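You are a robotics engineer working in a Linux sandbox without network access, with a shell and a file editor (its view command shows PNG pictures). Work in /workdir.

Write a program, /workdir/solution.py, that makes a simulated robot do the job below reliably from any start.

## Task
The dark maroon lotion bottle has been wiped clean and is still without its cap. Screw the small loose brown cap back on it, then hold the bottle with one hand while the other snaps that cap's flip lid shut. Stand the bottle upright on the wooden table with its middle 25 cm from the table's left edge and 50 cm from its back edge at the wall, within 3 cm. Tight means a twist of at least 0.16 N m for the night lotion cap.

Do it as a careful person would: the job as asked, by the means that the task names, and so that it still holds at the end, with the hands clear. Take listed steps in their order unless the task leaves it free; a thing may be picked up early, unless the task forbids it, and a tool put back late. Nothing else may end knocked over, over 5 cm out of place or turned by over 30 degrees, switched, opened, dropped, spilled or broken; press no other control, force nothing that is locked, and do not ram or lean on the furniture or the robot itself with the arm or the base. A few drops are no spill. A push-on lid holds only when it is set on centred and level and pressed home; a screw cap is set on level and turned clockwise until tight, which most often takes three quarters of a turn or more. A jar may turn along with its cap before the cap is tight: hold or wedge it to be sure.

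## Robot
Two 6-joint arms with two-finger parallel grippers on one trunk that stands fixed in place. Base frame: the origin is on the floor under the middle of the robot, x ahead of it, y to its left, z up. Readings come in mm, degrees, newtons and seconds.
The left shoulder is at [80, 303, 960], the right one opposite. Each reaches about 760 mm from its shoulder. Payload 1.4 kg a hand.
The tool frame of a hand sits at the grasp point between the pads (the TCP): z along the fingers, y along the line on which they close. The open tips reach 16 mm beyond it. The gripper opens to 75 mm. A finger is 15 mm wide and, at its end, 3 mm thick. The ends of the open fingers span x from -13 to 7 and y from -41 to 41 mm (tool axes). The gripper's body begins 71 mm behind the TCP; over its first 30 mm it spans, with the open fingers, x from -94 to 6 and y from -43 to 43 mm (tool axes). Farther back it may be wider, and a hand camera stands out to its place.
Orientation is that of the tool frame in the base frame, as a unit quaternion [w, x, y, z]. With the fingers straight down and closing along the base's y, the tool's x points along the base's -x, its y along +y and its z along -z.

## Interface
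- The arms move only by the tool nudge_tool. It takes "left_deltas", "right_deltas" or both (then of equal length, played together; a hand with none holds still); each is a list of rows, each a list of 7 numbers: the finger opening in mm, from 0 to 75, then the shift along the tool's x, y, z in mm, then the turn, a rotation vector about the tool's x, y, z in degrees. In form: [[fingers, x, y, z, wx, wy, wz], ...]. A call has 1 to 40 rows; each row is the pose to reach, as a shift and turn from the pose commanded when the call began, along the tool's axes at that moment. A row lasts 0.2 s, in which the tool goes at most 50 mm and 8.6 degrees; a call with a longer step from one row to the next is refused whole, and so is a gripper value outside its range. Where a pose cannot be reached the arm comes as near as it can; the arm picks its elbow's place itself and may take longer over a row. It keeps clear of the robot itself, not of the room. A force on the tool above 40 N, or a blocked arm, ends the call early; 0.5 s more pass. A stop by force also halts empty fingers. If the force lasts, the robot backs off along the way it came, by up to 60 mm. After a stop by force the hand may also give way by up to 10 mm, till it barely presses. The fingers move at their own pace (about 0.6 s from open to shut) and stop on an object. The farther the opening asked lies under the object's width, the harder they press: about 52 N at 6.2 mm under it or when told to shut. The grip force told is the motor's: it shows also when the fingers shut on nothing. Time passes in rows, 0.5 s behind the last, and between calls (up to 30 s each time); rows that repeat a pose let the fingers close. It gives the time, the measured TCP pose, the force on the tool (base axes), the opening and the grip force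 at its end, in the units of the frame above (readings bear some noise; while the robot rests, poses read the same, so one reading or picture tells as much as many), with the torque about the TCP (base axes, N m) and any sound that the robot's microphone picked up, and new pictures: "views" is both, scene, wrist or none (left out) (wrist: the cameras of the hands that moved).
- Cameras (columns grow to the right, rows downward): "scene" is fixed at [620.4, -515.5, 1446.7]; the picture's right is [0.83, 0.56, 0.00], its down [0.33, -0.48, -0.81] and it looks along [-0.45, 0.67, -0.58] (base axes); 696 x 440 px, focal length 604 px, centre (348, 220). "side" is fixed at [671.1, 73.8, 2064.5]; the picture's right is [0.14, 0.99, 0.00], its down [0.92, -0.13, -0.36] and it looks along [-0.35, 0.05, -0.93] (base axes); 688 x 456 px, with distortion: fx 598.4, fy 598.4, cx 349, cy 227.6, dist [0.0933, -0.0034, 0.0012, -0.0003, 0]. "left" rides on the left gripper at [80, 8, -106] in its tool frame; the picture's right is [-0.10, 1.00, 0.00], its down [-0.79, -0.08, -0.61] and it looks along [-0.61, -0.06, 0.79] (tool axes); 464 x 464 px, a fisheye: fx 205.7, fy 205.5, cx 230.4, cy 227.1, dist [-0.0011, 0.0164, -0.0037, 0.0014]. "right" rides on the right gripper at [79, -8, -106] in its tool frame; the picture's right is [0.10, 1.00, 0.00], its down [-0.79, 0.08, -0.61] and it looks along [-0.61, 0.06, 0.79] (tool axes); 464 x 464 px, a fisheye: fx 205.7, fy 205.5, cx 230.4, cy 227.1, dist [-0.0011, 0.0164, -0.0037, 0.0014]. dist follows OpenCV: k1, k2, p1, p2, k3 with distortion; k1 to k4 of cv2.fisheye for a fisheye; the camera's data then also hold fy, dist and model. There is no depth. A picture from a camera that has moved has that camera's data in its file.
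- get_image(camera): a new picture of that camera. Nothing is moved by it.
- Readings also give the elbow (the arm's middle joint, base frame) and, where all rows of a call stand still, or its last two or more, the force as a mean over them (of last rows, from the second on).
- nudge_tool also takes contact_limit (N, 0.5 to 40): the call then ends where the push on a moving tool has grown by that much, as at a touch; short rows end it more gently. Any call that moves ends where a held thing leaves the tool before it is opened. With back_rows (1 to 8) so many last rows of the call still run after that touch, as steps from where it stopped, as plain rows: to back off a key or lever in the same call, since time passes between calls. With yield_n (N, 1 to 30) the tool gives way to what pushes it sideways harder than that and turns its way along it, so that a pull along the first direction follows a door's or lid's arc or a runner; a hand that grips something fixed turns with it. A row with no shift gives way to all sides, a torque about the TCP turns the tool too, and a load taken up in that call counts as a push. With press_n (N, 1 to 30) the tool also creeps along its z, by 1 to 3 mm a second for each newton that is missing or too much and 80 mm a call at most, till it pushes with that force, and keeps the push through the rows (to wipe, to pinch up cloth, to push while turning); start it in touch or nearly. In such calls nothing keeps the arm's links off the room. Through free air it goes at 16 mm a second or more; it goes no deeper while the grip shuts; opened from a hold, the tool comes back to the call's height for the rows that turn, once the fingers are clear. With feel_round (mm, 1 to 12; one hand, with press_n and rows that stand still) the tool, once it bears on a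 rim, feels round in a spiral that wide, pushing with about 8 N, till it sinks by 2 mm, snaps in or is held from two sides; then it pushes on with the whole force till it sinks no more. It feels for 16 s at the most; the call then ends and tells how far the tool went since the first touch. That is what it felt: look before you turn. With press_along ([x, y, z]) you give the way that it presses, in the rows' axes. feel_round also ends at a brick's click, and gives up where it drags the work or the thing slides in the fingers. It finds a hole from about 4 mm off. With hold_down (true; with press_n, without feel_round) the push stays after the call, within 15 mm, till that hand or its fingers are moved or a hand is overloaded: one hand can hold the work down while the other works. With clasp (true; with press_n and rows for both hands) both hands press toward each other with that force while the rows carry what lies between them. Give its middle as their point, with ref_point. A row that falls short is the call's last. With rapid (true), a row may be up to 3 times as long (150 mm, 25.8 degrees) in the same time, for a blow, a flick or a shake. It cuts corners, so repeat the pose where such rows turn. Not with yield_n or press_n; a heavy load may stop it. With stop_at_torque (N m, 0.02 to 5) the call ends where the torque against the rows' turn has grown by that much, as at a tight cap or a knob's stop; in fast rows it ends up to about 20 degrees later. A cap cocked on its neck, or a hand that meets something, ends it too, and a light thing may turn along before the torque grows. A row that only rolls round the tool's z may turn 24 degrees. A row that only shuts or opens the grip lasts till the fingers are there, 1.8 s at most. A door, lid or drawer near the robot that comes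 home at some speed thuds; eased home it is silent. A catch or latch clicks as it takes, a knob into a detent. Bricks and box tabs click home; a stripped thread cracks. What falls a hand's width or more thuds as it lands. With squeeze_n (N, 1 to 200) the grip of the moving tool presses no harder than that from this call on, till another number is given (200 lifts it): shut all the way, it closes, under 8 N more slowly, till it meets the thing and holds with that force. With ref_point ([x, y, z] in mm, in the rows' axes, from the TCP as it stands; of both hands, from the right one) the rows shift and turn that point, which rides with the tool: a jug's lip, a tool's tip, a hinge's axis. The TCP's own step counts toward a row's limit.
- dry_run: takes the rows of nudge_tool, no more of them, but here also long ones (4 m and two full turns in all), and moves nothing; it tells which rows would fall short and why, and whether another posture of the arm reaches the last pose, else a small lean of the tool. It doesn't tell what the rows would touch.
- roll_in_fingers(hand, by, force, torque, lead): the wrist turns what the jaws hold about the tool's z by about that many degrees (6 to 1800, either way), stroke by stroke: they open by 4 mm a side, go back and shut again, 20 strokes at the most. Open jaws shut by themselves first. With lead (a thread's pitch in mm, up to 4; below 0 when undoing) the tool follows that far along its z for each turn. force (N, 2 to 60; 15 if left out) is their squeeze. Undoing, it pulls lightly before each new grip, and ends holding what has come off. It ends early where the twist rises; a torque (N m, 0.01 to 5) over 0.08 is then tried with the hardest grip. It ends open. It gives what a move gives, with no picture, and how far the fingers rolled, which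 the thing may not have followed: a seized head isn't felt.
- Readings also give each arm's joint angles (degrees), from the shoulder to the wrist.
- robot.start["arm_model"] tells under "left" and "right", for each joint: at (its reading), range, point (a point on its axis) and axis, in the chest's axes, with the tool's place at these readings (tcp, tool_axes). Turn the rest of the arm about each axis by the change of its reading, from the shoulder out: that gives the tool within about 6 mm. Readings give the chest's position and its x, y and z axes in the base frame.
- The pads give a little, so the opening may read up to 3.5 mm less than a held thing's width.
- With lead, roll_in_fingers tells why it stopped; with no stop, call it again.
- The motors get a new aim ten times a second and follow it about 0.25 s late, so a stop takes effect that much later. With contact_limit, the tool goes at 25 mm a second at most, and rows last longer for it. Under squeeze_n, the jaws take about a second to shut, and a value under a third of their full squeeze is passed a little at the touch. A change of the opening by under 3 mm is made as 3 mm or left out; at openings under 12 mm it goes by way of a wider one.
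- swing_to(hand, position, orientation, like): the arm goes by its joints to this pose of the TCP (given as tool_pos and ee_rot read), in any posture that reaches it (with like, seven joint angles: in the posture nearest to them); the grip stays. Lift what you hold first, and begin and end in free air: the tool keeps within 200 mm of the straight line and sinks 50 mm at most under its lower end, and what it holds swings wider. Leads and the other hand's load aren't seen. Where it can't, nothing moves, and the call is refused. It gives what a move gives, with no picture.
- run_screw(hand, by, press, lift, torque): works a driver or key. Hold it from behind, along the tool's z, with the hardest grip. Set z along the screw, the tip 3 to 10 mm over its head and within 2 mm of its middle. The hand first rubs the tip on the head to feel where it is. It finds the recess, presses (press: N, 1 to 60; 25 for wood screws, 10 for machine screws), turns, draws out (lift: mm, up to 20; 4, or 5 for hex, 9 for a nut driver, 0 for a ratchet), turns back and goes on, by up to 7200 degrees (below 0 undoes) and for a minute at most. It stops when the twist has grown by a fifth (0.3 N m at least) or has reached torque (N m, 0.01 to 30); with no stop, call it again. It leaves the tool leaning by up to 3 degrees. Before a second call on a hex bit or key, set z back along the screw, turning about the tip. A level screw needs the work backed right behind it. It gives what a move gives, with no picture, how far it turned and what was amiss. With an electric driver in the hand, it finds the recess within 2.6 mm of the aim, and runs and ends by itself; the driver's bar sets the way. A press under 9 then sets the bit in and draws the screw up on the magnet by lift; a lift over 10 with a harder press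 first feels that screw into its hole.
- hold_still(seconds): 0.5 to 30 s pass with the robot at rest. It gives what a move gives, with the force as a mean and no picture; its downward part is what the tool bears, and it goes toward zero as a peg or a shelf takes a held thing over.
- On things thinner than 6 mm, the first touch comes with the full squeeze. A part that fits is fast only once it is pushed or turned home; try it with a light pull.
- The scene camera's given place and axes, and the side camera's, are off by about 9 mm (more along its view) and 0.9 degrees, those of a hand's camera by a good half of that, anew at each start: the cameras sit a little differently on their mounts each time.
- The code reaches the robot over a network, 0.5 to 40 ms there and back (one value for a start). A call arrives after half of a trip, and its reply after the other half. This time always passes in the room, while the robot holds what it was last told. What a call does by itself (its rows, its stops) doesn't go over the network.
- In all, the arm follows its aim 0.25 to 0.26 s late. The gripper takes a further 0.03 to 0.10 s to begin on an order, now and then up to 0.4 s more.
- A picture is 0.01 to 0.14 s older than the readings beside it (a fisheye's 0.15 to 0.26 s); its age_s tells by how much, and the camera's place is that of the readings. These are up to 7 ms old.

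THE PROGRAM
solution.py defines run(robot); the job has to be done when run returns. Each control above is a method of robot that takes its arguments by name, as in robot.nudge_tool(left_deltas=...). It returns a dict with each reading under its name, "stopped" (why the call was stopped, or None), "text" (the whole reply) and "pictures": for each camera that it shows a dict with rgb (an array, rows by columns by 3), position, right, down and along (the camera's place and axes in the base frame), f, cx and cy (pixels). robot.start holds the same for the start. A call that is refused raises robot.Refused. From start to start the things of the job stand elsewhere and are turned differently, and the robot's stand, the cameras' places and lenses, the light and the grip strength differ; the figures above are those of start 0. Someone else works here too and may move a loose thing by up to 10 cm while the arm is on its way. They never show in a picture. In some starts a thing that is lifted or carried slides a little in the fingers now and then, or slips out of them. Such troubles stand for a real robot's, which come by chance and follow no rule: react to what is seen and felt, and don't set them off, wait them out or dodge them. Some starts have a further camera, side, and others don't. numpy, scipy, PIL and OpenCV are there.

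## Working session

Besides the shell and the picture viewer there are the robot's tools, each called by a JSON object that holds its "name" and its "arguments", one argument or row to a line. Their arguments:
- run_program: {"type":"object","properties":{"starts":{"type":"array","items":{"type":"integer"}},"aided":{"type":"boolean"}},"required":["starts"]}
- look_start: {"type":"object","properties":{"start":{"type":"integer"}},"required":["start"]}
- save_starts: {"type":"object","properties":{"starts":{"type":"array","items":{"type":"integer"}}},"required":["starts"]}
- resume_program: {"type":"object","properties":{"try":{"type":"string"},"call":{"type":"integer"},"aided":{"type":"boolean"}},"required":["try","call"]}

Start 0 reads:
t: 0.0
left_tool_pos: [289.3, 337.1, 1033.0]
left_ee_rot: [0.0, 0.004, 1.0, -0.002]
left_ft_force: [0.4, -0.2, -0.1]
left_ft_torque: [0.01, -0.02, -0.01]
left_grip_width: 75.0
left_finger_force: 0.0
left_joint angles: [-7.9, 1.9, 0.0, 90.6, 87.5, 89.7, -8.4]
left_elbow: [88.0, 303.9, 1224.2]
right_tool_pos: [397.6, -302.6, 884.6]
right_ee_rot: [0.002, 0.0, 1.0, -0.003]
right_ft_force: [-0.8, 0.1, 0.4]
right_ft_torque: [-0.04, 0.0, 0.01]
right_grip_width: 75.0
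right_finger_force: 0.0
right_joint angles: [-0.2, 26.8, 0.0, 93.3, 59.8, 90.4, -0.2]
right_elbow: [199.0, -300.9, 1196.0]
chest position: [-0.3, -0.1, 959.9]
chest axes: [[1.0, 0.0, 0.0], [0.0, 1.0, 0.0], [0.0, 0.0, 1.0]]
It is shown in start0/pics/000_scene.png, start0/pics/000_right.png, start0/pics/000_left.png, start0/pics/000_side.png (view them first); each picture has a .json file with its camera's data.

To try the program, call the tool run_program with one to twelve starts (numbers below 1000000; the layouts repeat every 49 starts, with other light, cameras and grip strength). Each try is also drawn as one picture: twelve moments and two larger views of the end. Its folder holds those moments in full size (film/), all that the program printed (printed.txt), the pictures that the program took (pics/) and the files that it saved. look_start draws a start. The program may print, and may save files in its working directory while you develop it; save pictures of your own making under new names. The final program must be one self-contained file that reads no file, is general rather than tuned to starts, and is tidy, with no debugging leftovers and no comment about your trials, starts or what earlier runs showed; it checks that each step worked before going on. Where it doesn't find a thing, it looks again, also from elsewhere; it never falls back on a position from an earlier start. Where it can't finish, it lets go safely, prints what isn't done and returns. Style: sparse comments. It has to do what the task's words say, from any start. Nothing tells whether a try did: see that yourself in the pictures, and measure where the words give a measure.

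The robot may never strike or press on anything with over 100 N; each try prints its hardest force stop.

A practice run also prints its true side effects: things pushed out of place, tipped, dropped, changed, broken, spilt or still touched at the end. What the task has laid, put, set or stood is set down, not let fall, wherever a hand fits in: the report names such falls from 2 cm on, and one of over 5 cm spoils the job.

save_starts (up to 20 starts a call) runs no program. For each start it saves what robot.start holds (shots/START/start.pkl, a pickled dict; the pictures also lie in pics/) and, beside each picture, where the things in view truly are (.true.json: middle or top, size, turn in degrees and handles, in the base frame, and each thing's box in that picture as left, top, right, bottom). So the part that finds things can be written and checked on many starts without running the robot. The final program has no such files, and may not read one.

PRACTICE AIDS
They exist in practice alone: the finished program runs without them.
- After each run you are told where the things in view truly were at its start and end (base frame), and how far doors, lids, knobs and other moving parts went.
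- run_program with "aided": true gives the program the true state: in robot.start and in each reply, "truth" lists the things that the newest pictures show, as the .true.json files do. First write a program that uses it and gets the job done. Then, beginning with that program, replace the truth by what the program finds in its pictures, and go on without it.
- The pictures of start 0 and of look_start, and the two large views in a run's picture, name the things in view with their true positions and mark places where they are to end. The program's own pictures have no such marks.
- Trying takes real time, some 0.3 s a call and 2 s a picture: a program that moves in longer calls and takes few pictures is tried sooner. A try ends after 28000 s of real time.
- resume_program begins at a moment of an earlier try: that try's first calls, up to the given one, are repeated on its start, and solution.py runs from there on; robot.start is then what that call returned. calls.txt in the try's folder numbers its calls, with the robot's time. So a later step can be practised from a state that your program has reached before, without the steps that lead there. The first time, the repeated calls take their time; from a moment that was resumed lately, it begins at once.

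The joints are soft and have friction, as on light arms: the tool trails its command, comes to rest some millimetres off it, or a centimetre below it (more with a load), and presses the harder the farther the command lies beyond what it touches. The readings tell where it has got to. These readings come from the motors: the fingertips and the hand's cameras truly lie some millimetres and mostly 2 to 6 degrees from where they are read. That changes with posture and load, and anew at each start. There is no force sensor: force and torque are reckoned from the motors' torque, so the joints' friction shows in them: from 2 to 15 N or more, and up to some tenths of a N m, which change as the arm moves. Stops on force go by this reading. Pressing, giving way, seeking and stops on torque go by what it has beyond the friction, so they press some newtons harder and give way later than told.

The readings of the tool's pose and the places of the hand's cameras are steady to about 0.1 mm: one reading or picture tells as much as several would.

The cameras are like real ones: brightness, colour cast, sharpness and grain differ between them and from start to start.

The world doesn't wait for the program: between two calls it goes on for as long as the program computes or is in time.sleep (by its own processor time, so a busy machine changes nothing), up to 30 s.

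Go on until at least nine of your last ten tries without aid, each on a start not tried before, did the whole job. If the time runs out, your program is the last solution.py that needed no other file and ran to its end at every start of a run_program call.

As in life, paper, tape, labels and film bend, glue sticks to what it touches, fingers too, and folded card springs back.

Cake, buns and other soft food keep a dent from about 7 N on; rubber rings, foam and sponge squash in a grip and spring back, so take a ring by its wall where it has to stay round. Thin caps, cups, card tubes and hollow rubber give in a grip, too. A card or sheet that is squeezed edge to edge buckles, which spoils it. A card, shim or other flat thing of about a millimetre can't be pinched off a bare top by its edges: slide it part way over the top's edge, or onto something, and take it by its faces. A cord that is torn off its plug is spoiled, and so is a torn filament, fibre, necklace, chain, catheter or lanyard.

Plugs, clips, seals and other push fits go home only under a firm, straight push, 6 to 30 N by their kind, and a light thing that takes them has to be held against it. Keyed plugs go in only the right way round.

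```bash
cd /workdir && ls -laR . | head -50 && cat start0/pics/*.json && nproc && free -g && python3 -c "import cv2, numpy, scipy; print(cv2.__version__, numpy.__version__, scipy.__version__)"
```

```text
.:
total 16
drwxr-xr-x  4 agent agent 4096 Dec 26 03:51 .
drwxr-xr-x 22 root  root  4096 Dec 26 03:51 ..
drwxr-xr-x  2 agent agent 4096 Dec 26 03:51 pics
drwxr-xr-x  3 agent agent 4096 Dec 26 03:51 start0

./pics:
total 8
drwxr-xr-x 2 agent agent 4096 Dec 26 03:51 .
drwxr-xr-x 4 agent agent 4096 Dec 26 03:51 ..

./start0:
total 12
drwxr-xr-x 3 agent agent 4096 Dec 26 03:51 .
drwxr-xr-x 4 agent agent 4096 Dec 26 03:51 ..
drwxr-xr-x 2 agent agent 4096 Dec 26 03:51 pics

./start0/pics:
total 1468
drwxr-xr-x 2 agent agent   4096 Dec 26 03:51 .
drwxr-xr-x 3 agent agent   4096 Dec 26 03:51 ..
-rw-r--r-- 1 agent agent    272 Jan  1  1970 000_left.json
-rw-r--r-- 1 agent agent 250455 Jan  1  1970 000_left.png
-rw-r--r-- 1 agent agent    273 Jan  1  1970 000_right.json
-rw-r--r-- 1 agent agent 310944 Jan  1  1970 000_right.png
-rw-r--r-- 1 agent agent    195 Jan  1  1970 000_scene.json
-rw-r--r-- 1 agent agent 447521 Jan  1  1970 000_scene.png
-rw-r--r-- 1 agent agent    273 Jan  1  1970 000_side.json
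-rw-r--r-- 1 agent agent 462232 Jan  1  1970 000_side.png
{"position": [209.1, 345.7, 1138.9], "right": [0.1068, 0.9942, -0.0055], "down": [0.7858, -0.081, 0.6131], "along": [0.6092, -0.0697, -0.79], "f": 205.7, "cx": 230.4, "cy": 227.1, "fy": 205.5, "dist": [-0.0011, 0.0164, -0.0037, 0.0014], "model": "fisheye", "age_s": 0.184}{"position": [317.3, -308.9, 990.2], "right": [-0.0971, 0.9953, -0.0065], "down": [0.7857, 0.0806, 0.6133], "along": [0.611, 0.0544, -0.7898], "f": 205.7, "cx": 230.4, "cy": 227.1, "fy": 205.5, "dist": [-0.0011, 0.0164, -0.0037, 0.0014], "model": "fisheye", "age_s": 0.168}{"position": [620.4, -515.5, 1446.7], "right": [0.8283, 0.5603, 0.0], "down": [0.3274, -0.484, -0.8115], "along": [-0.4547, 0.6721, -0.5843], "f": 604.4, "cx": 348.0, "cy": 220.0, "age_s": 0.115}{"position": [671.1, 73.8, 2064.5], "right": [0.1393, 0.9902, 0.0], "down": [0.9247, -0.1301, -0.3578], "along": [-0.3543, 0.0498, -0.9338], "f": 598.4, "cx": 349.0, "cy": 227.6, "fy": 598.4, "dist": [0.0933, -0.0034, 0.0012, -0.0003, 0], "model": "radial", "age_s": 0.092}2
               total        used        free      shared  buff/cache   available
Mem:               3           0           3           0           0           3
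Swap:              0           0           0
4.12.0 2.3.5 1.16.1
```

View /workdir/start0/pics/000_scene.png

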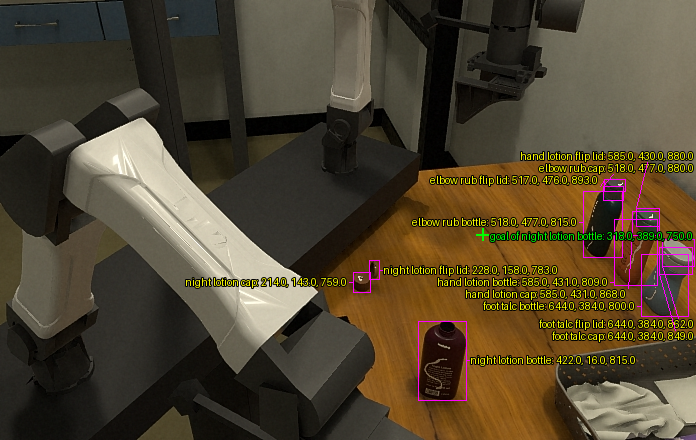

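View /workdir/start0/pics/000_side.png

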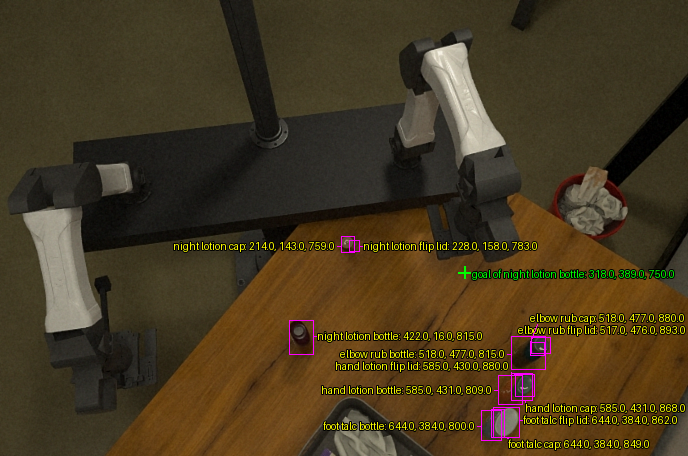

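View /workdir/start0/pics/000_left.png

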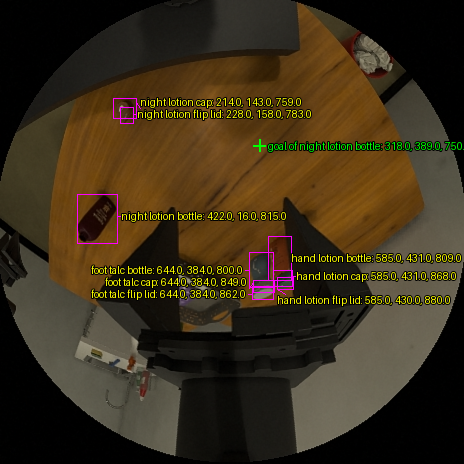

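View /workdir/start0/pics/000_right.png

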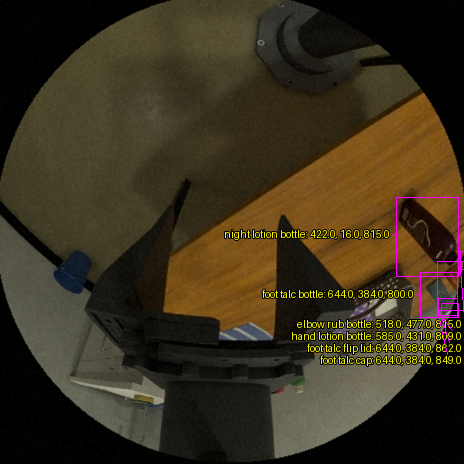

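{"name": "save_starts", "arguments": {
  "starts": [0,1,2,3,4,5,6,7,8,9,10,11,12,13,14,15,16,17,18,19]
}}

```text
shots/0: start.pkl, pics/000_scene.true.json, pics/000_right.true.json, pics/000_left.true.json, pics/000_side.true.json
shots/1: start.pkl, pics/000_scene.true.json, pics/000_right.true.json, pics/000_left.true.json, pics/000_side.true.json
shots/2: start.pkl, pics/000_scene.true.json, pics/000_right.true.json, pics/000_left.true.json, pics/000_side.true.json
shots/3: start.pkl, pics/000_scene.true.json, pics/000_right.true.json, pics/000_left.true.json, pics/000_side.true.json
shots/4: start.pkl, pics/000_scene.true.json, pics/000_right.true.json, pics/000_left.true.json, pics/000_side.true.json
shots/5: start.pkl, pics/000_scene.true.json, pics/000_right.true.json, pics/000_left.true.json, pics/000_side.true.json
shots/6: start.pkl, pics/000_scene.true.json, pics/000_right.true.json, pics/000_left.true.json, pics/000_side.true.json
shots/7: start.pkl, pics/000_scene.true.json, pics/000_right.true.json, pics/000_left.true.json, pics/000_side.true.json
shots/8: start.pkl, pics/000_scene.true.json, pics/000_right.true.json, pics/000_left.true.json, pics/000_side.true.json
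shots/9: start.pkl, pics/000_scene.true.json, pics/000_right.true.json, pics/000_left.true.json, pics/000_side.true.json
shots/10: start.pkl, pics/000_scene.true.json, pics/000_right.true.json, pics/000_left.true.json, pics/000_side.true.json
shots/11: start.pkl, pics/000_scene.true.json, pics/000_right.true.json, pics/000_left.true.json, pics/000_side.true.json
shots/12: start.pkl, pics/000_scene.true.json, pics/000_right.true.json, pics/000_left.true.json, pics/000_side.true.json
shots/13: start.pkl, pics/000_scene.true.json, pics/000_right.true.json, pics/000_left.true.json, pics/000_side.true.json
shots/14: start.pkl, pics/000_scene.true.json, pics/000_right.true.json, pics/000_left.true.json, pics/000_side.true.json
shots/15: start.pkl, pics/000_scene.true.json, pics/000_right.true.json, pics/000_left.true.json, pics/000_side.true.json
shots/16: start.pkl, pics/000_scene.true.json, pics/000_right.true.json, pics/000_left.true.json, pics/000_side.true.json
shots/17: start.pkl, pics/000_scene.true.json, pics/000_right.true.json, pics/000_left.true.json, pics/000_side.true.json
shots/18: start.pkl, pics/000_scene.true.json, pics/000_right.true.json, pics/000_left.true.json, pics/000_side.true.json
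shots/19: start.pkl, pics/000_scene.true.json, pics/000_right.true.json, pics/000_left.true.json, pics/000_side.true.json
```

{"name": "save_starts", "arguments": {
  "starts": [20,21,22,23,24,25,26,27,28,29,30,31,32,33,34,35,36,37,38,39]
}}

```text
shots/20: start.pkl, pics/000_scene.true.json, pics/000_right.true.json, pics/000_left.true.json, pics/000_side.true.json
shots/21: start.pkl, pics/000_scene.true.json, pics/000_right.true.json, pics/000_left.true.json, pics/000_side.true.json
shots/22: start.pkl, pics/000_scene.true.json, pics/000_right.true.json, pics/000_left.true.json, pics/000_side.true.json
shots/23: start.pkl, pics/000_scene.true.json, pics/000_right.true.json, pics/000_left.true.json, pics/000_side.true.json
shots/24: start.pkl, pics/000_scene.true.json, pics/000_right.true.json, pics/000_left.true.json, pics/000_side.true.json
shots/25: start.pkl, pics/000_scene.true.json, pics/000_right.true.json, pics/000_left.true.json, pics/000_side.true.json
shots/26: start.pkl, pics/000_scene.true.json, pics/000_right.true.json, pics/000_left.true.json, pics/000_side.true.json
shots/27: start.pkl, pics/000_scene.true.json, pics/000_right.true.json, pics/000_left.true.json, pics/000_side.true.json
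shots/28: start.pkl, pics/000_scene.true.json, pics/000_right.true.json, pics/000_left.true.json, pics/000_side.true.json
shots/29: start.pkl, pics/000_scene.true.json, pics/000_right.true.json, pics/000_left.true.json, pics/000_side.true.json
shots/30: start.pkl, pics/000_scene.true.json, pics/000_right.true.json, pics/000_left.true.json, pics/000_side.true.json
shots/31: start.pkl, pics/000_scene.true.json, pics/000_right.true.json, pics/000_left.true.json, pics/000_side.true.json
shots/32: start.pkl, pics/000_scene.true.json, pics/000_right.true.json, pics/000_left.true.json, pics/000_side.true.json
shots/33: start.pkl, pics/000_scene.true.json, pics/000_right.true.json, pics/000_left.true.json, pics/000_side.true.json
shots/34: start.pkl, pics/000_scene.true.json, pics/000_right.true.json, pics/000_left.true.json, pics/000_side.true.json
shots/35: start.pkl, pics/000_scene.true.json, pics/000_right.true.json, pics/000_left.true.json, pics/000_side.true.json
shots/36: start.pkl, pics/000_scene.true.json, pics/000_right.true.json, pics/000_left.true.json, pics/000_side.true.json
shots/37: start.pkl, pics/000_scene.true.json, pics/000_right.true.json, pics/000_left.true.json, pics/000_side.true.json
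shots/38: start.pkl, pics/000_scene.true.json, pics/000_right.true.json, pics/000_left.true.json, pics/000_side.true.json
shots/39: start.pkl, pics/000_scene.true.json, pics/000_right.true.json, pics/000_left.true.json, pics/000_side.true.json
```

```bash
cd /workdir && cat shots/0/pics/000_scene.true.json; echo; python3 -c "
import pickle
d=pickle.load(open('shots/0/start.pkl','rb'))
for k,v in d.items():
    if k=='pictures':
        for c,p in v.items(): print(c,{a:(b.shape if a=='rgb' else b) for a,b in p.items()})
    else: print(k,':',v)
"; ls shots/0/pics; pip list 2>/dev/null
```

```text
{"time_s": 0.0, "things": [{"name": "night lotion bottle", "centre": [422.0, 16.0, 815.0], "size": [56.0, 35.0, 130.0], "yaw": 22.0, "tilt": 0, "foot_top_z": [750.0, 880.0], "box": [418, 321, 466, 400]}, {"name": "night lotion flip lid", "centre": [228.0, 158.0, 783.0], "handles": [[229.0, 158.0, 798.0]], "moves": "turns", "axis": [-0.71, 0.71, 0.0], "pivot": [224.0, 153.0, 769.0], "now": 100.0, "shut_open": [0.0, 150.0], "box": [369, 260, 379, 279]}, {"name": "wooden table", "top": [585.0, 118.0, 750.0], "size": [1240.0, 725.0], "yaw": -45.0}, {"name": "elbow rub flip lid", "centre": [517.0, 476.0, 893.0], "handles": [[506.0, 467.0, 892.0]], "moves": "turns", "axis": [-0.66, 0.75, 0.0], "pivot": [529.0, 486.0, 890.0], "now": -0.0, "shut_open": [0.0, 150.0], "box": [604, 179, 625, 191]}, {"name": "elbow rub cap", "centre": [518.0, 477.0, 880.0], "size": [31.0, 30.0, 18.0], "yaw": -49.0, "tilt": 0, "foot_top_z": [871.0, 890.0], "box": [603, 186, 623, 200]}, {"name": "night lotion cap", "centre": [214.0, 143.0, 759.0], "size": [31.0, 30.0, 18.0], "yaw": -45.0, "tilt": 0, "foot_top_z": [750.0, 768.0], "box": [353, 272, 370, 292]}, {"name": "hand lotion flip lid", "centre": [585.0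, 430.0, 880.0], "handles": [[574.0, 420.0, 879.0]], "moves": "turns", "axis": [-0.71, 0.71, 0.0], "pivot": [595.0, 441.0, 877.0], "now": -0.0, "shut_open": [0.0, 150.0], "box": [636, 208, 659, 226]}, {"name": "elbow rub bottle", "centre": [518.0, 477.0, 815.0], "size": [56.0, 35.0, 130.0], "yaw": -49.0, "tilt": 0, "foot_top_z": [750.0, 880.0], "box": [583, 191, 622, 257]}, {"name": "hand lotion cap", "centre": [585.0, 431.0, 868.0], "size": [54.0, 28.0, 16.0], "yaw": -45.0, "tilt": 0, "foot_top_z": [860.0, 877.0], "box": [632, 211, 659, 235]}, {"name": "hand lotion bottle", "centre": [585.0, 431.0, 809.0], "size": [55.0, 31.0, 119.0], "yaw": -45.0, "tilt": 0, "foot_top_z": [750.0, 869.0], "box": [614, 219, 657, 285]}, {"name": "foot talc flip lid", "centre": [644.0, 384.0, 862.0], "handles": [[630.0, 371.0, 860.0]], "moves": "turns", "axis": [-0.67, 0.74, 0.0], "pivot": [658.0, 396.0, 858.0], "now": -0.0, "shut_open": [0.0, 150.0], "box": [662, 239, 694, 266]}, {"name": "foot talc cap", "centre": [644.0, 384.0, 849.0], "size": [57.0, 36.0, 16.0], "yaw": -48.0, "tilt": 0, "foot_top_z": [841.0, 858.0], "box": [659, 247, 692, 274]}, {"name": "foot talc bottle", "centre": [644.0, 384.0, 800.0], "size": [60.0, 36.0, 100.0], "yaw": -48.0, "tilt": 0, "foot_top_z": [750.0, 850.0], "box": [641, 254, 688, 316]}]}
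stopped : None
text : t: 0.0
left_tool_pos: [289.3, 337.1, 1033.0]
left_ee_rot: [0.0, 0.004, 1.0, -0.002]
left_ft_force: [0.4, -0.2, -0.1]
left_ft_torque: [0.01, -0.02, -0.01]
left_grip_width: 75.0
left_finger_force: 0.0
left_joint angles: [-7.9, 1.9, 0.0, 90.6, 87.5, 89.7, -8.4]
left_elbow: [88.0, 303.9, 1224.2]
right_tool_pos: [397.6, -302.6, 884.6]
right_ee_rot: [0.002, 0.0, 1.0, -0.003]
right_ft_force: [-0.8, 0.1, 0.4]
right_ft_torque: [-0.04, 0.0, 0.01]
right_grip_width: 75.0
right_finger_force: 0.0
right_joint angles: [-0.2, 26.8, 0.0, 93.3, 59.8, 90.4, -0.2]
right_elbow: [199.0, -300.9, 1196.0]
chest position: [-0.3, -0.1, 959.9]
chest axes: [[1.0, 0.0, 0.0], [0.0, 1.0, 0.0], [0.0, 0.0, 1.0]]
t : 0.0
left_tool_pos : [289.3, 337.1, 1033.0]
left_ee_rot : [0.0, 0.004, 1.0, -0.002]
left_ft_force : [0.4, -0.2, -0.1]
left_ft_torque : [0.01, -0.02, -0.01]
left_grip_width : 75.0
left_finger_force : 0.0
left_joint angles : [-7.9, 1.9, 0.0, 90.6, 87.5, 89.7, -8.4]
left_elbow : [88.0, 303.9, 1224.2]
right_tool_pos : [397.6, -302.6, 884.6]
right_ee_rot : [0.002, 0.0, 1.0, -0.003]
right_ft_force : [-0.8, 0.1, 0.4]
right_ft_torque : [-0.04, 0.0, 0.01]
right_grip_width : 75.0
right_finger_force : 0.0
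right_joint angles : [-0.2, 26.8, 0.0, 93.3, 59.8, 90.4, -0.2]
right_elbow : [199.0, -300.9, 1196.0]
chest position : [-0.3, -0.1, 959.9]
chest axes : [[1.0, 0.0, 0.0], [0.0, 1.0, 0.0], [0.0, 0.0, 1.0]]
scene {'position': array([ 620.4, -515.5, 1446.7]), 'right': array([0.8283, 0.5603, 0.    ]), 'down': array([ 0.3274, -0.484 , -0.8115]), 'along': array([-0.4547,  0.6721, -0.5843]), 'f': 604.4, 'cx': 348.0, 'cy': 220.0, 'age_s': 0.115, 'rgb': (440, 696, 3)}
right {'position': array([ 317.3, -308.9,  990.2]), 'right': array([-0.0971,  0.9953, -0.0065]), 'down': array([0.7857, 0.0806, 0.6133]), 'along': array([ 0.611 ,  0.0544, -0.7898]), 'f': 205.7, 'cx': 230.4, 'cy': 227.1, 'fy': 205.5, 'dist': array([-0.0011,  0.0164, -0.0037,  0.0014]), 'model': 'fisheye', 'age_s': 0.168, 'rgb': (464, 464, 3)}
left {'position': array([ 209.1,  345.7, 1138.9]), 'right': array([ 0.1068,  0.9942, -0.0055]), 'down': array([ 0.7858, -0.081 ,  0.6131]), 'along': array([ 0.6092, -0.0697, -0.79  ]), 'f': 205.7, 'cx': 230.4, 'cy': 227.1, 'fy': 205.5, 'dist': array([-0.0011,  0.0164, -0.0037,  0.0014]), 'model': 'fisheye', 'age_s': 0.184, 'rgb': (464, 464, 3)}
side {'position': array([ 671.1,   73.8, 2064.5]), 'right': array([0.1393, 0.9902, 0.    ]), 'down': array([ 0.9247, -0.1301, -0.3578]), 'along': array([-0.3543,  0.0498, -0.9338]), 'f': 598.4, 'cx': 349.0, 'cy': 227.6, 'fy': 598.4, 'dist': array([ 0.0933, -0.0034,  0.0012, -0.0003,  0.    ]), 'model': 'radial', 'age_s': 0.092, 'rgb': (456, 688, 3)}
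arm_model : {'left': {'at': [-7.87, 1.85, 0.0, 90.61, 87.54, 89.67, -8.37], 'range': [[-148.0, 173.0], [-88.0, 118.0], [0.0, 0.0], [2.0, 175.0], [-88.0, 88.0], [2.0, 178.0], [-118.0, 118.0]], 'point': [[60.0, 300.0, -40.9], [79.8, 302.7, 0.0], [79.8, 302.7, 0.0], [88.3, 303.9, 263.9], [333.3, 337.7, 313.3], [372.4, 343.2, 239.3], [333.3, 337.6, 204.0]], 'axis': [[0.0, 0.0, -1.0], [-0.1369, 0.9906, 0.0], [0.0, 0.0, 0.0], [-0.1369, 0.9906, 0.0], [-0.1369, 0.9906, 0.0], [0.9906, 0.1369, 0.0], [-0.0008, 0.0057, 1.0]], 'slides': [False, False, False, False, False, False, False], 'tcp': [289.4, 337.2, 73.0], 'tool_axes': [[-1.0, 0.0087, -0.0009], [0.0087, 0.9999, -0.0057], [0.0008, -0.0057, -1.0]]}, 'right': {'at': [-0.22, 26.77, 0.0, 93.29, 59.78, 90.37, -0.23], 'range': [[-148.0, 173.0], [-88.0, 118.0], [0.0, 0.0], [2.0, 175.0], [-88.0, 88.0], [2.0, 178.0], [-118.0, 118.0]], 'point': [[60.0, -300.0, -40.9], [80.0, -300.1, 0.0], [80.0, -300.1, 0.0], [198.9, -300.5, 235.7], [441.0, -301.5, 164.9], [480.7, -301.6, 91.0], [441.3, -301.7, 55.6]], 'axis': [[0.0, 0.0, 1.0], [0.0039, 1.0, 0.0], [0.0, 0.0, 0.0], [0.0039, 1.0, 0.0], [0.0039, 1.0, 0.0], [-1.0, 0.0039, -0.0027], [0.0027, -0.0065, -1.0]], 'slides': [False, False, False, False, False, False, False], 'tcp': [397.7, -302.6, -75.5], 'tool_axes': [[-1.0, -0.0001, -0.0027], [-0.0001, 1.0, -0.0065], [0.0027, -0.0065, -1.0]]}}
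000_left.json
000_left.png
000_left.true.json
000_right.json
000_right.png
000_right.true.json
000_scene.json
000_scene.png
000_scene.true.json
000_side.json
000_side.png
000_side.true.json
```

```bash
cd /workdir && cat > summ.py <<'E'
import json,glob,pickle,numpy as np,os
for s in sorted(int(x) for x in os.listdir('shots')):
    T={}
    for f in glob.glob(f'shots/{s}/pics/*.true.json'):
        for t in json.load(open(f))['things']: T[t['name']]=t
    d=pickle.load(open(f'shots/{s}/start.pkl','rb'))
    b=T.get('night lotion bottle');c=T.get('night lotion cap');l=T.get('night lotion flip lid');tb=T.get('wooden table')
    print(s,'B',b and (b['centre'],b['size'],b['yaw']),'C',c and (c['centre'],c['size'],c['yaw'],c['tilt']),'L',l and (l['now']),'T',tb and (tb['top'],tb['size'],tb['yaw']),'side' in d['pictures'])
    print('     L',d['left_tool_pos'],'R',d['right_tool_pos'],d['chest position'],[ (n,t['centre']) for n,t in T.items() if 'night' not in n and 'cap' not in n and 'lid' not in n and 'centre' in t])
E
python3 summ.py
```

```text
0 B ([422.0, 16.0, 815.0], [56.0, 35.0, 130.0], 22.0) C ([214.0, 143.0, 759.0], [31.0, 30.0, 18.0], -45.0, 0) L 100.0 T ([585.0, 118.0, 750.0], [1240.0, 725.0], -45.0) True
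     L [289.3, 337.1, 1033.0] R [397.6, -302.6, 884.6] [-0.3, -0.1, 959.9] [('elbow rub bottle', [518.0, 477.0, 815.0]), ('hand lotion bottle', [585.0, 431.0, 809.0]), ('foot talc bottle', [644.0, 384.0, 800.0])]
1 B ([325.0, -48.0, 815.0], [56.0, 35.0, 130.0], -164.0) C ([300.0, 70.0, 759.0], [31.0, 30.0, 18.0], -90.0, 0) L 100.0 T ([498.0, -280.0, 750.0], [1240.0, 725.0], -90.0) True
     L [280.6, 180.5, 1018.4] R [316.3, -106.8, 992.0] [-0.1, -0.1, 960.1] [('crumpled wet wipe', [544.0, -326.0, 762.0])]
2 B ([383.0, -47.0, 815.0], [56.0, 35.0, 130.0], -172.0) C ([350.0, 42.0, 759.0], [31.0, 30.0, 18.0], -90.0, 0) L 100.0 T ([548.0, -280.0, 750.0], [1240.0, 725.0], -90.0) True
     L [308.7, 124.3, 991.9] R [271.6, -448.9, 990.2] [-0.0, -0.1, 960.0] [('crumpled wet wipe', [594.0, -326.0, 762.0]), ('fresh wet wipe', [640.0, -441.0, 760.0]), ('pack of wet wipes', [640.0, -442.0, 759.0])]
3 B ([434.0, -64.0, 815.0], [56.0, 35.0, 130.0], -174.0) C ([370.0, 125.0, 759.0], [31.0, 30.0, 18.0], -135.0, 0) L 100.0 T ([401.0, -302.0, 750.0], [1240.0, 725.0], -135.0) True
     L [331.1, 213.6, 991.5] R [278.8, -438.9, 989.9] [-0.0, 0.1, 959.9] [('fresh wet wipe', [353.0, -481.0, 760.0]), ('pack of wet wipes', [352.0, -482.0, 759.0]), ('plastic basket', [410.0, -471.0, 788.0]), ('crumpled wet wipe', [402.0, -368.0, 762.0]), ('folded wet wipe', [487.0, -444.0, 755.0]), ('spray bottle trigger', [129.0, -759.0, 975.0]), ('dish cloth', [71.0, -626.0, 751.0]), ('aloe gel bottle', [304.0, -799.0, 815.0])]
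4 B ([494.0, 63.0, 815.0], [56.0, 35.0, 130.0], 1.0) C ([300.0, 155.0, 759.0], [31.0, 30.0, 18.0], -90.0, 0) L 100.0 T ([497.0, -280.0, 750.0], [1240.0, 725.0], -90.0) True
     L [331.7, 293.6, 991.0] R [267.7, -44.8, 991.7] [0.0, 0.1, 959.9] []
5 B ([445.0, -116.0, 815.0], [56.0, 35.0, 130.0], 123.0) C ([393.0, 50.0, 759.0], [31.0, 30.0, 18.0], -90.0, 0) L 100.0 T ([497.0, -230.0, 750.0], [1240.0, 725.0], -90.0) True
     L [290.6, 163.3, 991.6] R [270.1, -456.4, 989.8] [-0.0, -0.0, 960.0] [('dish cloth', [493.0, -692.0, 751.0]), ('fresh wet wipe', [589.0, -391.0, 760.0]), ('pack of wet wipes', [590.0, -392.0, 759.0]), ('crumpled wet wipe', [544.0, -276.0, 762.0]), ('plastic basket', [623.0, -344.0, 788.0])]
6 B ([401.0, -21.0, 815.0], [56.0, 35.0, 130.0], 141.0) C ([350.0, 94.0, 759.0], [31.0, 30.0, 18.0], -90.0, 0) L 100.0 T ([548.0, -330.0, 750.0], [1240.0, 725.0], -90.0) True
     L [272.7, 193.7, 1024.1] R [261.2, -79.3, 991.7] [0.0, 0.1, 959.8] []
7 B ([670.0, -96.0, 815.0], [56.0, 35.0, 130.0], 73.0) C ([468.0, 0.0, 759.0], [31.0, 30.0, 18.0], -90.0, 0) L 100.0 T ([547.0, -280.0, 750.0], [1240.0, 725.0], -90.0) True
     L [262.4, 80.6, 989.7] R [308.4, -121.9, 991.0] [-0.0, 0.0, 960.0] [('crumpled wet wipe', [594.0, -326.0, 762.0])]
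8 B ([262.0, -98.0, 815.0], [56.0, 35.0, 130.0], 55.0) C ([268.0, 50.0, 759.0], [31.0, 30.0, 18.0], -90.0, 0) L 100.0 T ([497.0, -230.0, 750.0], [1240.0, 725.0], -90.0) True
     L [294.1, 158.1, 993.0] R [310.4, -119.9, 990.9] [0.0, 0.0, 960.0] [('crumpled wet wipe', [544.0, -276.0, 762.0]), ('plastic basket', [623.0, -344.0, 788.0])]
9 B ([377.0, -98.0, 815.0], [56.0, 35.0, 130.0], -148.0) C ([339.0, 0.0, 759.0], [31.0, 30.0, 18.0], -90.0, 0) L 100.0 T ([597.0, -280.0, 750.0], [1240.0, 725.0], -90.0) True
     L [262.6, 76.7, 991.4] R [303.1, -137.6, 991.4] [-0.2, 0.1, 960.0] []
10 B ([504.0, 47.0, 815.0], [56.0, 35.0, 130.0], -56.0) C ([400.0, 143.0, 759.0], [31.0, 30.0, 18.0], -90.0, 0) L 100.0 T ([598.0, -330.0, 750.0], [1240.0, 725.0], -90.0) True
     L [288.7, 169.8, 991.1] R [267.5, -57.7, 992.1] [-0.1, -0.1, 960.1] []
11 B ([566.0, -104.0, 815.0], [56.0, 35.0, 130.0], 64.0) C ([453.0, 50.0, 759.0], [31.0, 30.0, 18.0], -90.0, 0) L 100.0 T ([547.0, -230.0, 750.0], [1240.0, 725.0], -90.0) True
     L [293.2, 157.0, 991.7] R [269.5, -456.1, 988.9] [0.2, -0.1, 960.2] [('dish cloth', [543.0, -692.0, 751.0]), ('crumpled wet wipe', [594.0, -276.0, 762.0]), ('fresh wet wipe', [639.0, -391.0, 760.0]), ('pack of wet wipes', [640.0, -392.0, 759.0])]
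12 B ([397.0, -144.0, 815.0], [56.0, 35.0, 130.0], -168.0) C ([300.0, -30.0, 759.0], [31.0, 30.0, 18.0], -90.0, 0) L 100.0 T ([497.0, -230.0, 750.0], [1240.0, 725.0], -90.0) True
     L [261.5, 78.6, 1025.9] R [245.4, -482.7, 990.0] [0.2, -0.1, 959.9] [('dish cloth', [493.0, -692.0, 751.0]), ('fresh wet wipe', [589.0, -391.0, 760.0]), ('pack of wet wipes', [590.0, -392.0, 759.0]), ('crumpled wet wipe', [544.0, -276.0, 762.0])]
13 B ([632.0, 13.0, 815.0], [56.0, 35.0, 130.0], 140.0) C ([550.0, -153.0, 759.0], [31.0, 30.0, 18.0], 0.0, 0) L 100.0 T ([830.0, 198.0, 750.0], [1240.0, 725.0], 0.0) True
     L [276.2, 441.5, 990.2] R [291.3, -160.2, 990.6] [-0.0, -0.1, 959.9] [('elbow rub bottle', [529.0, 298.0, 815.0]), ('hand lotion bottle', [609.0, 313.0, 809.0])]
14 B ([430.0, -201.0, 815.0], [56.0, 35.0, 130.0], -160.0) C ([322.0, 0.0, 759.0], [31.0, 30.0, 18.0], -90.0, 0) L 100.0 T ([597.0, -280.0, 750.0], [1240.0, 725.0], -90.0) True
     L [311.3, 125.9, 991.7] R [331.5, -213.9, 991.4] [0.1, 0.1, 959.8] [('crumpled wet wipe', [644.0, -326.0, 762.0])]
15 B ([446.0, -194.0, 815.0], [56.0, 35.0, 130.0], 125.0) C ([362.0, 50.0, 759.0], [31.0, 30.0, 18.0], -90.0, 0) L 100.0 T ([597.0, -230.0, 750.0], [1240.0, 725.0], -90.0) True
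     L [256.0, 92.1, 1018.2] R [261.7, -466.9, 989.6] [0.1, -0.0, 960.0] []
16 B ([417.0, 26.0, 815.0], [56.0, 35.0, 130.0], 77.0) C ([400.0, 151.0, 759.0], [31.0, 30.0, 18.0], -90.0, 0) L 100.0 T ([597.0, -280.0, 750.0], [1240.0, 725.0], -90.0) True
     L [314.1, 236.9, 1031.7] R [293.6, -408.3, 989.1] [0.1, -0.1, 960.3] [('crumpled wet wipe', [644.0, -326.0, 762.0])]
17 B ([610.0, -165.0, 815.0], [56.0, 35.0, 130.0], 12.0) C ([481.0, -50.0, 759.0], [31.0, 30.0, 18.0], -90.0, 0) L 100.0 T ([547.0, -330.0, 750.0], [1240.0, 725.0], -90.0) True
     L [261.8, 80.6, 1022.2] R [291.2, -161.2, 1026.5] [-0.1, 0.1, 960.0] []
18 B ([463.0, -209.0, 815.0], [56.0, 35.0, 130.0], 175.0) C ([362.0, -50.0, 759.0], [31.0, 30.0, 18.0], -90.0, 0) L 100.0 T ([497.0, -330.0, 750.0], [1240.0, 725.0], -90.0) True
     L [270.3, 40.7, 992.2] R [226.5, -498.6, 1017.0] [0.1, 0.0, 960.0] [('crumpled wet wipe', [544.0, -376.0, 762.0]), ('fresh wet wipe', [589.0, -491.0, 760.0]), ('pack of wet wipes', [590.0, -492.0, 759.0])]
19 B ([598.0, -147.0, 815.0], [56.0, 35.0, 130.0], -129.0) C ([541.0, -50.0, 759.0], [31.0, 30.0, 18.0], -90.0, 0) L 100.0 T ([597.0, -330.0, 750.0], [1240.0, 725.0], -90.0) True
     L [266.7, 61.9, 991.9] R [294.1, -157.9, 991.8] [0.1, 0.0, 960.0] []
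20 B ([486.0, -81.0, 815.0], [56.0, 35.0, 130.0], -134.0) C ([350.0, 123.0, 759.0], [31.0, 30.0, 18.0], -90.0, 0) L 100.0 T ([547.0, -330.0, 750.0], [1240.0, 725.0], -90.0) True
     L [300.5, 145.6, 991.7] R [281.9, -435.9, 988.6] [-0.1, 0.0, 959.9] [('crumpled wet wipe', [594.0, -376.0, 762.0]), ('fresh wet wipe', [639.0, -491.0, 760.0]), ('pack of wet wipes', [640.0, -492.0, 759.0]), ('plastic basket', [673.0, -444.0, 788.0])]
21 B ([637.0, -143.0, 815.0], [56.0, 35.0, 130.0], -57.0) C ([550.0, -124.0, 759.0], [31.0, 30.0, 18.0], 0.0, 0) L 100.0 T ([830.0, 198.0, 750.0], [1240.0, 725.0], 0.0) True
     L [270.1, 47.7, 991.9] R [335.1, -207.3, 991.0] [-0.0, -0.0, 960.0] [('elbow rub bottle', [529.0, 327.0, 815.0])]
22 B ([453.0, -217.0, 815.0], [56.0, 35.0, 130.0], 40.0) C ([411.0, 0.0, 759.0], [31.0, 30.0, 18.0], -90.0, 0) L 100.0 T ([547.0, -280.0, 750.0], [1240.0, 725.0], -90.0) True
     L [314.1, 110.2, 992.1] R [243.4, -483.8, 993.0] [-0.1, -0.1, 960.0] [('crumpled wet wipe', [594.0, -326.0, 762.0])]
23 B ([436.0, -181.0, 815.0], [56.0, 35.0, 130.0], 166.0) C ([281.0, -50.0, 759.0], [31.0, 30.0, 18.0], -90.0, 0) L 100.0 T ([547.0, -330.0, 750.0], [1240.0, 725.0], -90.0) True
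     L [262.3, 72.8, 991.7] R [345.5, -252.6, 991.2] [-0.1, -0.1, 959.9] [('crumpled wet wipe', [594.0, -376.0, 762.0]), ('plastic basket', [673.0, -444.0, 788.0]), ('fresh wet wipe', [639.0, -491.0, 760.0]), ('pack of wet wipes', [640.0, -492.0, 759.0])]
24 B ([391.0, -21.0, 815.0], [56.0, 35.0, 130.0], -114.0) C ([350.0, 131.0, 759.0], [31.0, 30.0, 18.0], -90.0, 0) L 100.0 T ([547.0, -280.0, 750.0], [1240.0, 725.0], -90.0) True
     L [327.3, 222.5, 991.1] R [290.2, -416.8, 988.4] [0.0, -0.0, 959.9] [('crumpled wet wipe', [594.0, -326.0, 762.0]), ('fresh wet wipe', [639.0, -441.0, 760.0]), ('pack of wet wipes', [640.0, -442.0, 759.0]), ('plastic basket', [673.0, -394.0, 788.0])]
25 B ([382.0, -66.0, 815.0], [56.0, 35.0, 130.0], -157.0) C ([265.0, 50.0, 759.0], [31.0, 30.0, 18.0], -90.0, 0) L 100.0 T ([497.0, -230.0, 750.0], [1240.0, 725.0], -90.0) True
     L [244.3, 120.6, 1032.5] R [276.7, -443.3, 988.9] [0.1, 0.0, 960.2] [('crumpled wet wipe', [544.0, -276.0, 762.0]), ('fresh wet wipe', [589.0, -391.0, 760.0]), ('pack of wet wipes', [590.0, -392.0, 759.0]), ('dish cloth', [493.0, -692.0, 751.0]), ('plastic basket', [623.0, -344.0, 788.0])]
26 B ([386.0, -221.0, 815.0], [56.0, 35.0, 130.0], 108.0) C ([400.0, -41.0, 759.0], [31.0, 30.0, 18.0], -90.0, 0) L 100.0 T ([597.0, -280.0, 750.0], [1240.0, 725.0], -90.0) True
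     L [258.6, 87.3, 991.6] R [308.8, -244.6, 991.0] [0.0, 0.2, 959.8] [('crumpled wet wipe', [644.0, -326.0, 762.0])]
27 B ([633.0, -138.0, 815.0], [56.0, 35.0, 130.0], -24.0) C ([420.0, -75.0, 759.0], [31.0, 30.0, 18.0], -45.0, 0) L 100.0 T ([868.0, -23.0, 750.0], [1240.0, 725.0], -45.0) True
     L [314.9, 116.0, 992.3] R [284.1, -176.1, 991.5] [-0.1, -0.0, 960.2] []
28 B ([387.0, -216.0, 815.0], [56.0, 35.0, 130.0], 90.0) C ([350.0, -71.0, 759.0], [31.0, 30.0, 18.0], -90.0, 0) L 100.0 T ([547.0, -280.0, 750.0], [1240.0, 725.0], -90.0) True
     L [266.2, 65.8, 991.8] R [317.6, -230.4, 991.3] [0.0, -0.0, 960.1] [('crumpled wet wipe', [594.0, -326.0, 762.0])]
29 B ([576.0, -108.0, 815.0], [56.0, 35.0, 130.0], 50.0) C ([364.0, 0.0, 759.0], [31.0, 30.0, 18.0], -90.0, 0) L 100.0 T ([497.0, -280.0, 750.0], [1240.0, 725.0], -90.0) True
     L [303.7, 134.8, 990.7] R [307.4, -128.6, 991.7] [0.1, 0.1, 960.1] [('crumpled wet wipe', [544.0, -326.0, 762.0])]
30 B ([591.0, -74.0, 815.0], [56.0, 35.0, 130.0], 137.0) C ([530.0, 50.0, 759.0], [31.0, 30.0, 18.0], -90.0, 0) L 100.0 T ([598.0, -230.0, 750.0], [1240.0, 725.0], -90.0) True
     L [312.2, 117.4, 991.8] R [269.9, -450.8, 1025.4] [-0.0, -0.0, 959.9] []
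31 B ([613.0, -192.0, 815.0], [56.0, 35.0, 130.0], 162.0) C ([421.0, 0.0, 759.0], [31.0, 30.0, 18.0], -90.0, 0) L 100.0 T ([547.0, -280.0, 750.0], [1240.0, 725.0], -90.0) True
     L [262.8, 78.4, 1014.9] R [293.5, -157.5, 991.6] [0.0, 0.0, 960.1] [('crumpled wet wipe', [594.0, -326.0, 762.0])]
32 B ([431.0, -213.0, 815.0], [56.0, 35.0, 130.0], 76.0) C ([415.0, -50.0, 759.0], [31.0, 30.0, 18.0], -90.0, 0) L 100.0 T None True
     L [268.0, 55.2, 1012.2] R [314.4, -237.6, 991.2] [-0.0, 0.1, 960.2] [('crumpled wet wipe', [594.0, -376.0, 762.0])]
33 B ([568.0, -100.0, 815.0], [56.0, 35.0, 130.0], 20.0) C ([538.0, 0.0, 759.0], [31.0, 30.0, 18.0], -90.0, 0) L 100.0 T ([597.0, -280.0, 750.0], [1240.0, 725.0], -90.0) True
     L [311.5, 120.4, 992.1] R [258.6, -468.0, 989.3] [0.0, -0.2, 960.0] []
34 B ([401.0, 84.0, 815.0], [56.0, 35.0, 130.0], -150.0) C ([209.0, 209.0, 759.0], [31.0, 30.0, 18.0], -45.0, 0) L 100.0 T ([585.0, 189.0, 750.0], [1240.0, 725.0], -45.0) True
     L [308.0, 384.9, 991.1] R [315.3, -347.4, 980.7] [-0.0, 0.0, 959.9] [('elbow rub bottle', [513.0, 543.0, 815.0]), ('hand lotion bottle', [581.0, 497.0, 809.0]), ('foot talc bottle', [639.0, 450.0, 800.0])]
35 B ([520.0, -85.0, 815.0], [56.0, 35.0, 130.0], -34.0) C ([300.0, 63.0, 759.0], [31.0, 30.0, 18.0], -90.0, 0) L 100.0 T ([498.0, -330.0, 750.0], [1240.0, 725.0], -90.0) True
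     L [312.1, 116.8, 991.7] R [269.1, -451.9, 988.6] [0.0, 0.1, 960.0] [('crumpled wet wipe', [544.0, -376.0, 762.0]), ('fresh wet wipe', [590.0, -491.0, 760.0]), ('pack of wet wipes', [590.0, -492.0, 759.0]), ('plastic basket', [623.0, -443.0, 788.0])]
36 B ([505.0, -172.0, 815.0], [56.0, 35.0, 130.0], -95.0) C ([405.0, -50.0, 759.0], [31.0, 30.0, 18.0], -90.0, 0) L 100.0 T ([497.0, -330.0, 750.0], [1240.0, 725.0], -90.0) True
     L [270.6, 42.9, 992.2] R [235.9, -490.6, 989.4] [0.1, -0.1, 960.1] [('crumpled wet wipe', [544.0, -376.0, 762.0]), ('fresh wet wipe', [589.0, -491.0, 760.0]), ('pack of wet wipes', [590.0, -492.0, 759.0]), ('plastic basket', [623.0, -444.0, 788.0])]
37 B ([399.0, -105.0, 815.0], [56.0, 35.0, 130.0], 152.0) C ([300.0, 29.0, 759.0], [31.0, 30.0, 18.0], -90.0, 0) L 100.0 T ([497.0, -330.0, 750.0], [1240.0, 725.0], -90.0) True
     L [259.0, 82.1, 1015.1] R [259.8, -467.2, 989.5] [0.1, 0.1, 960.1] [('crumpled wet wipe', [544.0, -376.0, 762.0]), ('fresh wet wipe', [589.0, -491.0, 760.0]), ('pack of wet wipes', [590.0, -492.0, 759.0]), ('plastic basket', [623.0, -444.0, 788.0])]
38 B ([418.0, -172.0, 815.0], [56.0, 35.0, 130.0], -55.0) C ([384.0, 0.0, 759.0], [31.0, 30.0, 18.0], -90.0, 0) L 100.0 T ([497.0, -280.0, 750.0], [1240.0, 725.0], -90.0) True
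     L [309.4, 127.6, 991.2] R [248.9, -480.6, 990.0] [0.1, 0.0, 960.0] [('crumpled wet wipe', [544.0, -326.0, 762.0]), ('fresh wet wipe', [589.0, -441.0, 760.0]), ('pack of wet wipes', [590.0, -442.0, 759.0]), ('dish cloth', [492.0, -742.0, 751.0]), ('plastic basket', [623.0, -394.0, 788.0])]
39 B ([322.0, -59.0, 815.0], [56.0, 35.0, 130.0], -141.0) C ([300.0, 115.0, 759.0], [31.0, 30.0, 18.0], -90.0, 0) L 100.0 T ([497.0, -280.0, 750.0], [1240.0, 725.0], -90.0) True
     L [282.3, 177.7, 1016.1] R [269.9, -50.4, 991.8] [-0.1, -0.1, 960.0] [('crumpled wet wipe', [544.0, -326.0, 762.0])]
```

{"name": "save_starts", "arguments": {
  "starts": [40,41,42,43,44,45,46,47,48]
}}

```text
shots/40: start.pkl, pics/000_scene.true.json, pics/000_right.true.json, pics/000_left.true.json, pics/000_side.true.json
shots/41: start.pkl, pics/000_scene.true.json, pics/000_right.true.json, pics/000_left.true.json, pics/000_side.true.json
shots/42: start.pkl, pics/000_scene.true.json, pics/000_right.true.json, pics/000_left.true.json, pics/000_side.true.json
shots/43: start.pkl, pics/000_scene.true.json, pics/000_right.true.json, pics/000_left.true.json, pics/000_side.true.json
shots/44: start.pkl, pics/000_scene.true.json, pics/000_right.true.json, pics/000_left.true.json, pics/000_side.true.json
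shots/45: start.pkl, pics/000_scene.true.json, pics/000_right.true.json, pics/000_left.true.json, pics/000_side.true.json
shots/46: start.pkl, pics/000_scene.true.json, pics/000_right.true.json, pics/000_left.true.json, pics/000_side.true.json
shots/47: start.pkl, pics/000_scene.true.json, pics/000_right.true.json, pics/000_left.true.json, pics/000_side.true.json
shots/48: start.pkl, pics/000_scene.true.json, pics/000_right.true.json, pics/000_left.true.json, pics/000_side.true.json
```

```bash
cd /workdir && cat > mont.py <<'E'
import sys,cv2,numpy as np
def montage(files,out,cols=3,scale=1.0,labels=None):
    ims=[cv2.imread(f) if isinstance(f,str) else f for f in files]
    ims=[cv2.resize(i,None,fx=scale,fy=scale,interpolation=cv2.INTER_AREA if scale<1 else cv2.INTER_CUBIC) for i in ims]
    h=max(i.shape[0] for i in ims);w=max(i.shape[1] for i in ims)
    rows=(len(ims)+cols-1)//cols
    M=np.zeros((rows*h,cols*w,3),np.uint8)
    for k,i in enumerate(ims):
        i=i.copy()
        if labels: cv2.putText(i,str(labels[k]),(4,16),0,0.55,(0,255,255),1)
        M[k//cols*h:k//cols*h+i.shape[0],k%cols*w:k%cols*w+i.shape[1]]=i
    cv2.imwrite(out,M)
E
mkdir -p v; python3 -c "
from mont import *
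S=[1,2,3,4,7,13,21,27,34]
montage([f'shots/{s}/pics/000_scene.png' for s in S],'v/a.png',3,0.9,S)
montage([f'shots/{s}/pics/000_side.png' for s in S],'v/b.png',3,0.9,S)
montage([f'shots/{s}/pics/000_left.png' for s in S],'v/c.png',3,1,S)
"; python3 summ.py | tail -18
```

```text
40 B ([435.0, -134.0, 815.0], [56.0, 35.0, 130.0], -59.0) C ([295.0, 0.0, 759.0], [31.0, 30.0, 18.0], -90.0, 0) L 100.0 T ([647.0, -280.0, 750.0], [1240.0, 725.0], -90.0) True
     L [304.1, 135.6, 991.7] R [283.2, -176.1, 1019.3] [-0.0, 0.1, 960.0] []
41 B ([488.0, -165.0, 815.0], [56.0, 35.0, 130.0], -141.0) C ([350.0, -4.0, 759.0], [31.0, 30.0, 18.0], -90.0, 0) L 100.0 T ([547.0, -230.0, 750.0], [1240.0, 725.0], -90.0) True
     L [257.8, 87.6, 991.4] R [251.2, -476.7, 989.3] [-0.1, -0.2, 960.0] [('dish cloth', [543.0, -692.0, 751.0])]
42 B ([517.0, -202.0, 815.0], [56.0, 35.0, 130.0], 160.0) C ([447.0, 0.0, 759.0], [31.0, 30.0, 18.0], -90.0, 0) L 100.0 T ([497.0, -280.0, 750.0], [1240.0, 725.0], -90.0) True
     L [315.0, 108.8, 992.4] R [247.5, -481.9, 990.1] [-0.1, 0.0, 960.1] [('crumpled wet wipe', [544.0, -326.0, 762.0]), ('fresh wet wipe', [589.0, -441.0, 760.0]), ('pack of wet wipes', [590.0, -442.0, 759.0]), ('dish cloth', [492.0, -742.0, 751.0]), ('plastic basket', [623.0, -394.0, 788.0])]
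43 B ([420.0, -94.0, 815.0], [56.0, 35.0, 130.0], -67.0) C ([400.0, 55.0, 759.0], [31.0, 30.0, 18.0], -90.0, 0) L 100.0 T ([597.0, -280.0, 750.0], [1240.0, 725.0], -90.0) True
     L [301.3, 145.2, 991.5] R [270.2, -456.0, 990.0] [0.0, 0.1, 960.0] []
44 B ([740.0, -110.0, 815.0], [56.0, 35.0, 130.0], 79.0) C ([532.0, 50.0, 759.0], [31.0, 30.0, 18.0], -90.0, 0) L 100.0 T ([547.0, -230.0, 750.0], [1240.0, 725.0], -90.0) True
     L [296.1, 150.8, 991.6] R [298.7, -147.2, 991.6] [0.1, -0.0, 960.0] [('crumpled wet wipe', [594.0, -276.0, 762.0])]
45 B ([502.0, 72.0, 815.0], [56.0, 35.0, 130.0], 123.0) C ([350.0, 190.0, 759.0], [31.0, 30.0, 18.0], -90.0, 0) L 100.0 T ([547.0, -230.0, 750.0], [1240.0, 725.0], -90.0) True
     L [305.7, 306.0, 1033.6] R [268.7, -39.6, 992.0] [-0.1, -0.1, 960.1] []
46 B ([446.0, -88.0, 815.0], [56.0, 35.0, 130.0], 77.0) C ([406.0, 50.0, 759.0], [31.0, 30.0, 18.0], -90.0, 0) L 100.0 T ([547.0, -230.0, 750.0], [1240.0, 725.0], -90.0) True
     L [296.9, 147.3, 991.6] R [306.1, -141.7, 994.8] [0.1, -0.1, 960.0] [('crumpled wet wipe', [594.0, -276.0, 762.0])]
47 B ([599.0, -72.0, 815.0], [56.0, 35.0, 130.0], -102.0) C ([451.0, 50.0, 759.0], [31.0, 30.0, 18.0], -90.0, 0) L 100.0 T ([497.0, -230.0, 750.0], [1240.0, 725.0], -90.0) True
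     L [294.8, 156.7, 991.6] R [308.4, -127.6, 991.5] [0.0, -0.1, 960.0] [('crumpled wet wipe', [544.0, -276.0, 762.0]), ('plastic basket', [623.0, -344.0, 788.0]), ('folded wet wipe', [658.0, -270.0, 755.0])]
48 B ([526.0, -8.0, 815.0], [56.0, 35.0, 130.0], -54.0) C ([350.0, 83.0, 759.0], [31.0, 30.0, 18.0], -90.0, 0) L 100.0 T ([547.0, -280.0, 750.0], [1240.0, 725.0], -90.0) True
     L [330.1, 212.6, 990.7] R [281.4, -431.9, 988.7] [-0.0, 0.1, 960.1] [('crumpled wet wipe', [594.0, -326.0, 762.0]), ('fresh wet wipe', [639.0, -441.0, 760.0]), ('pack of wet wipes', [640.0, -442.0, 759.0]), ('plastic basket', [673.0, -394.0, 788.0])]
```

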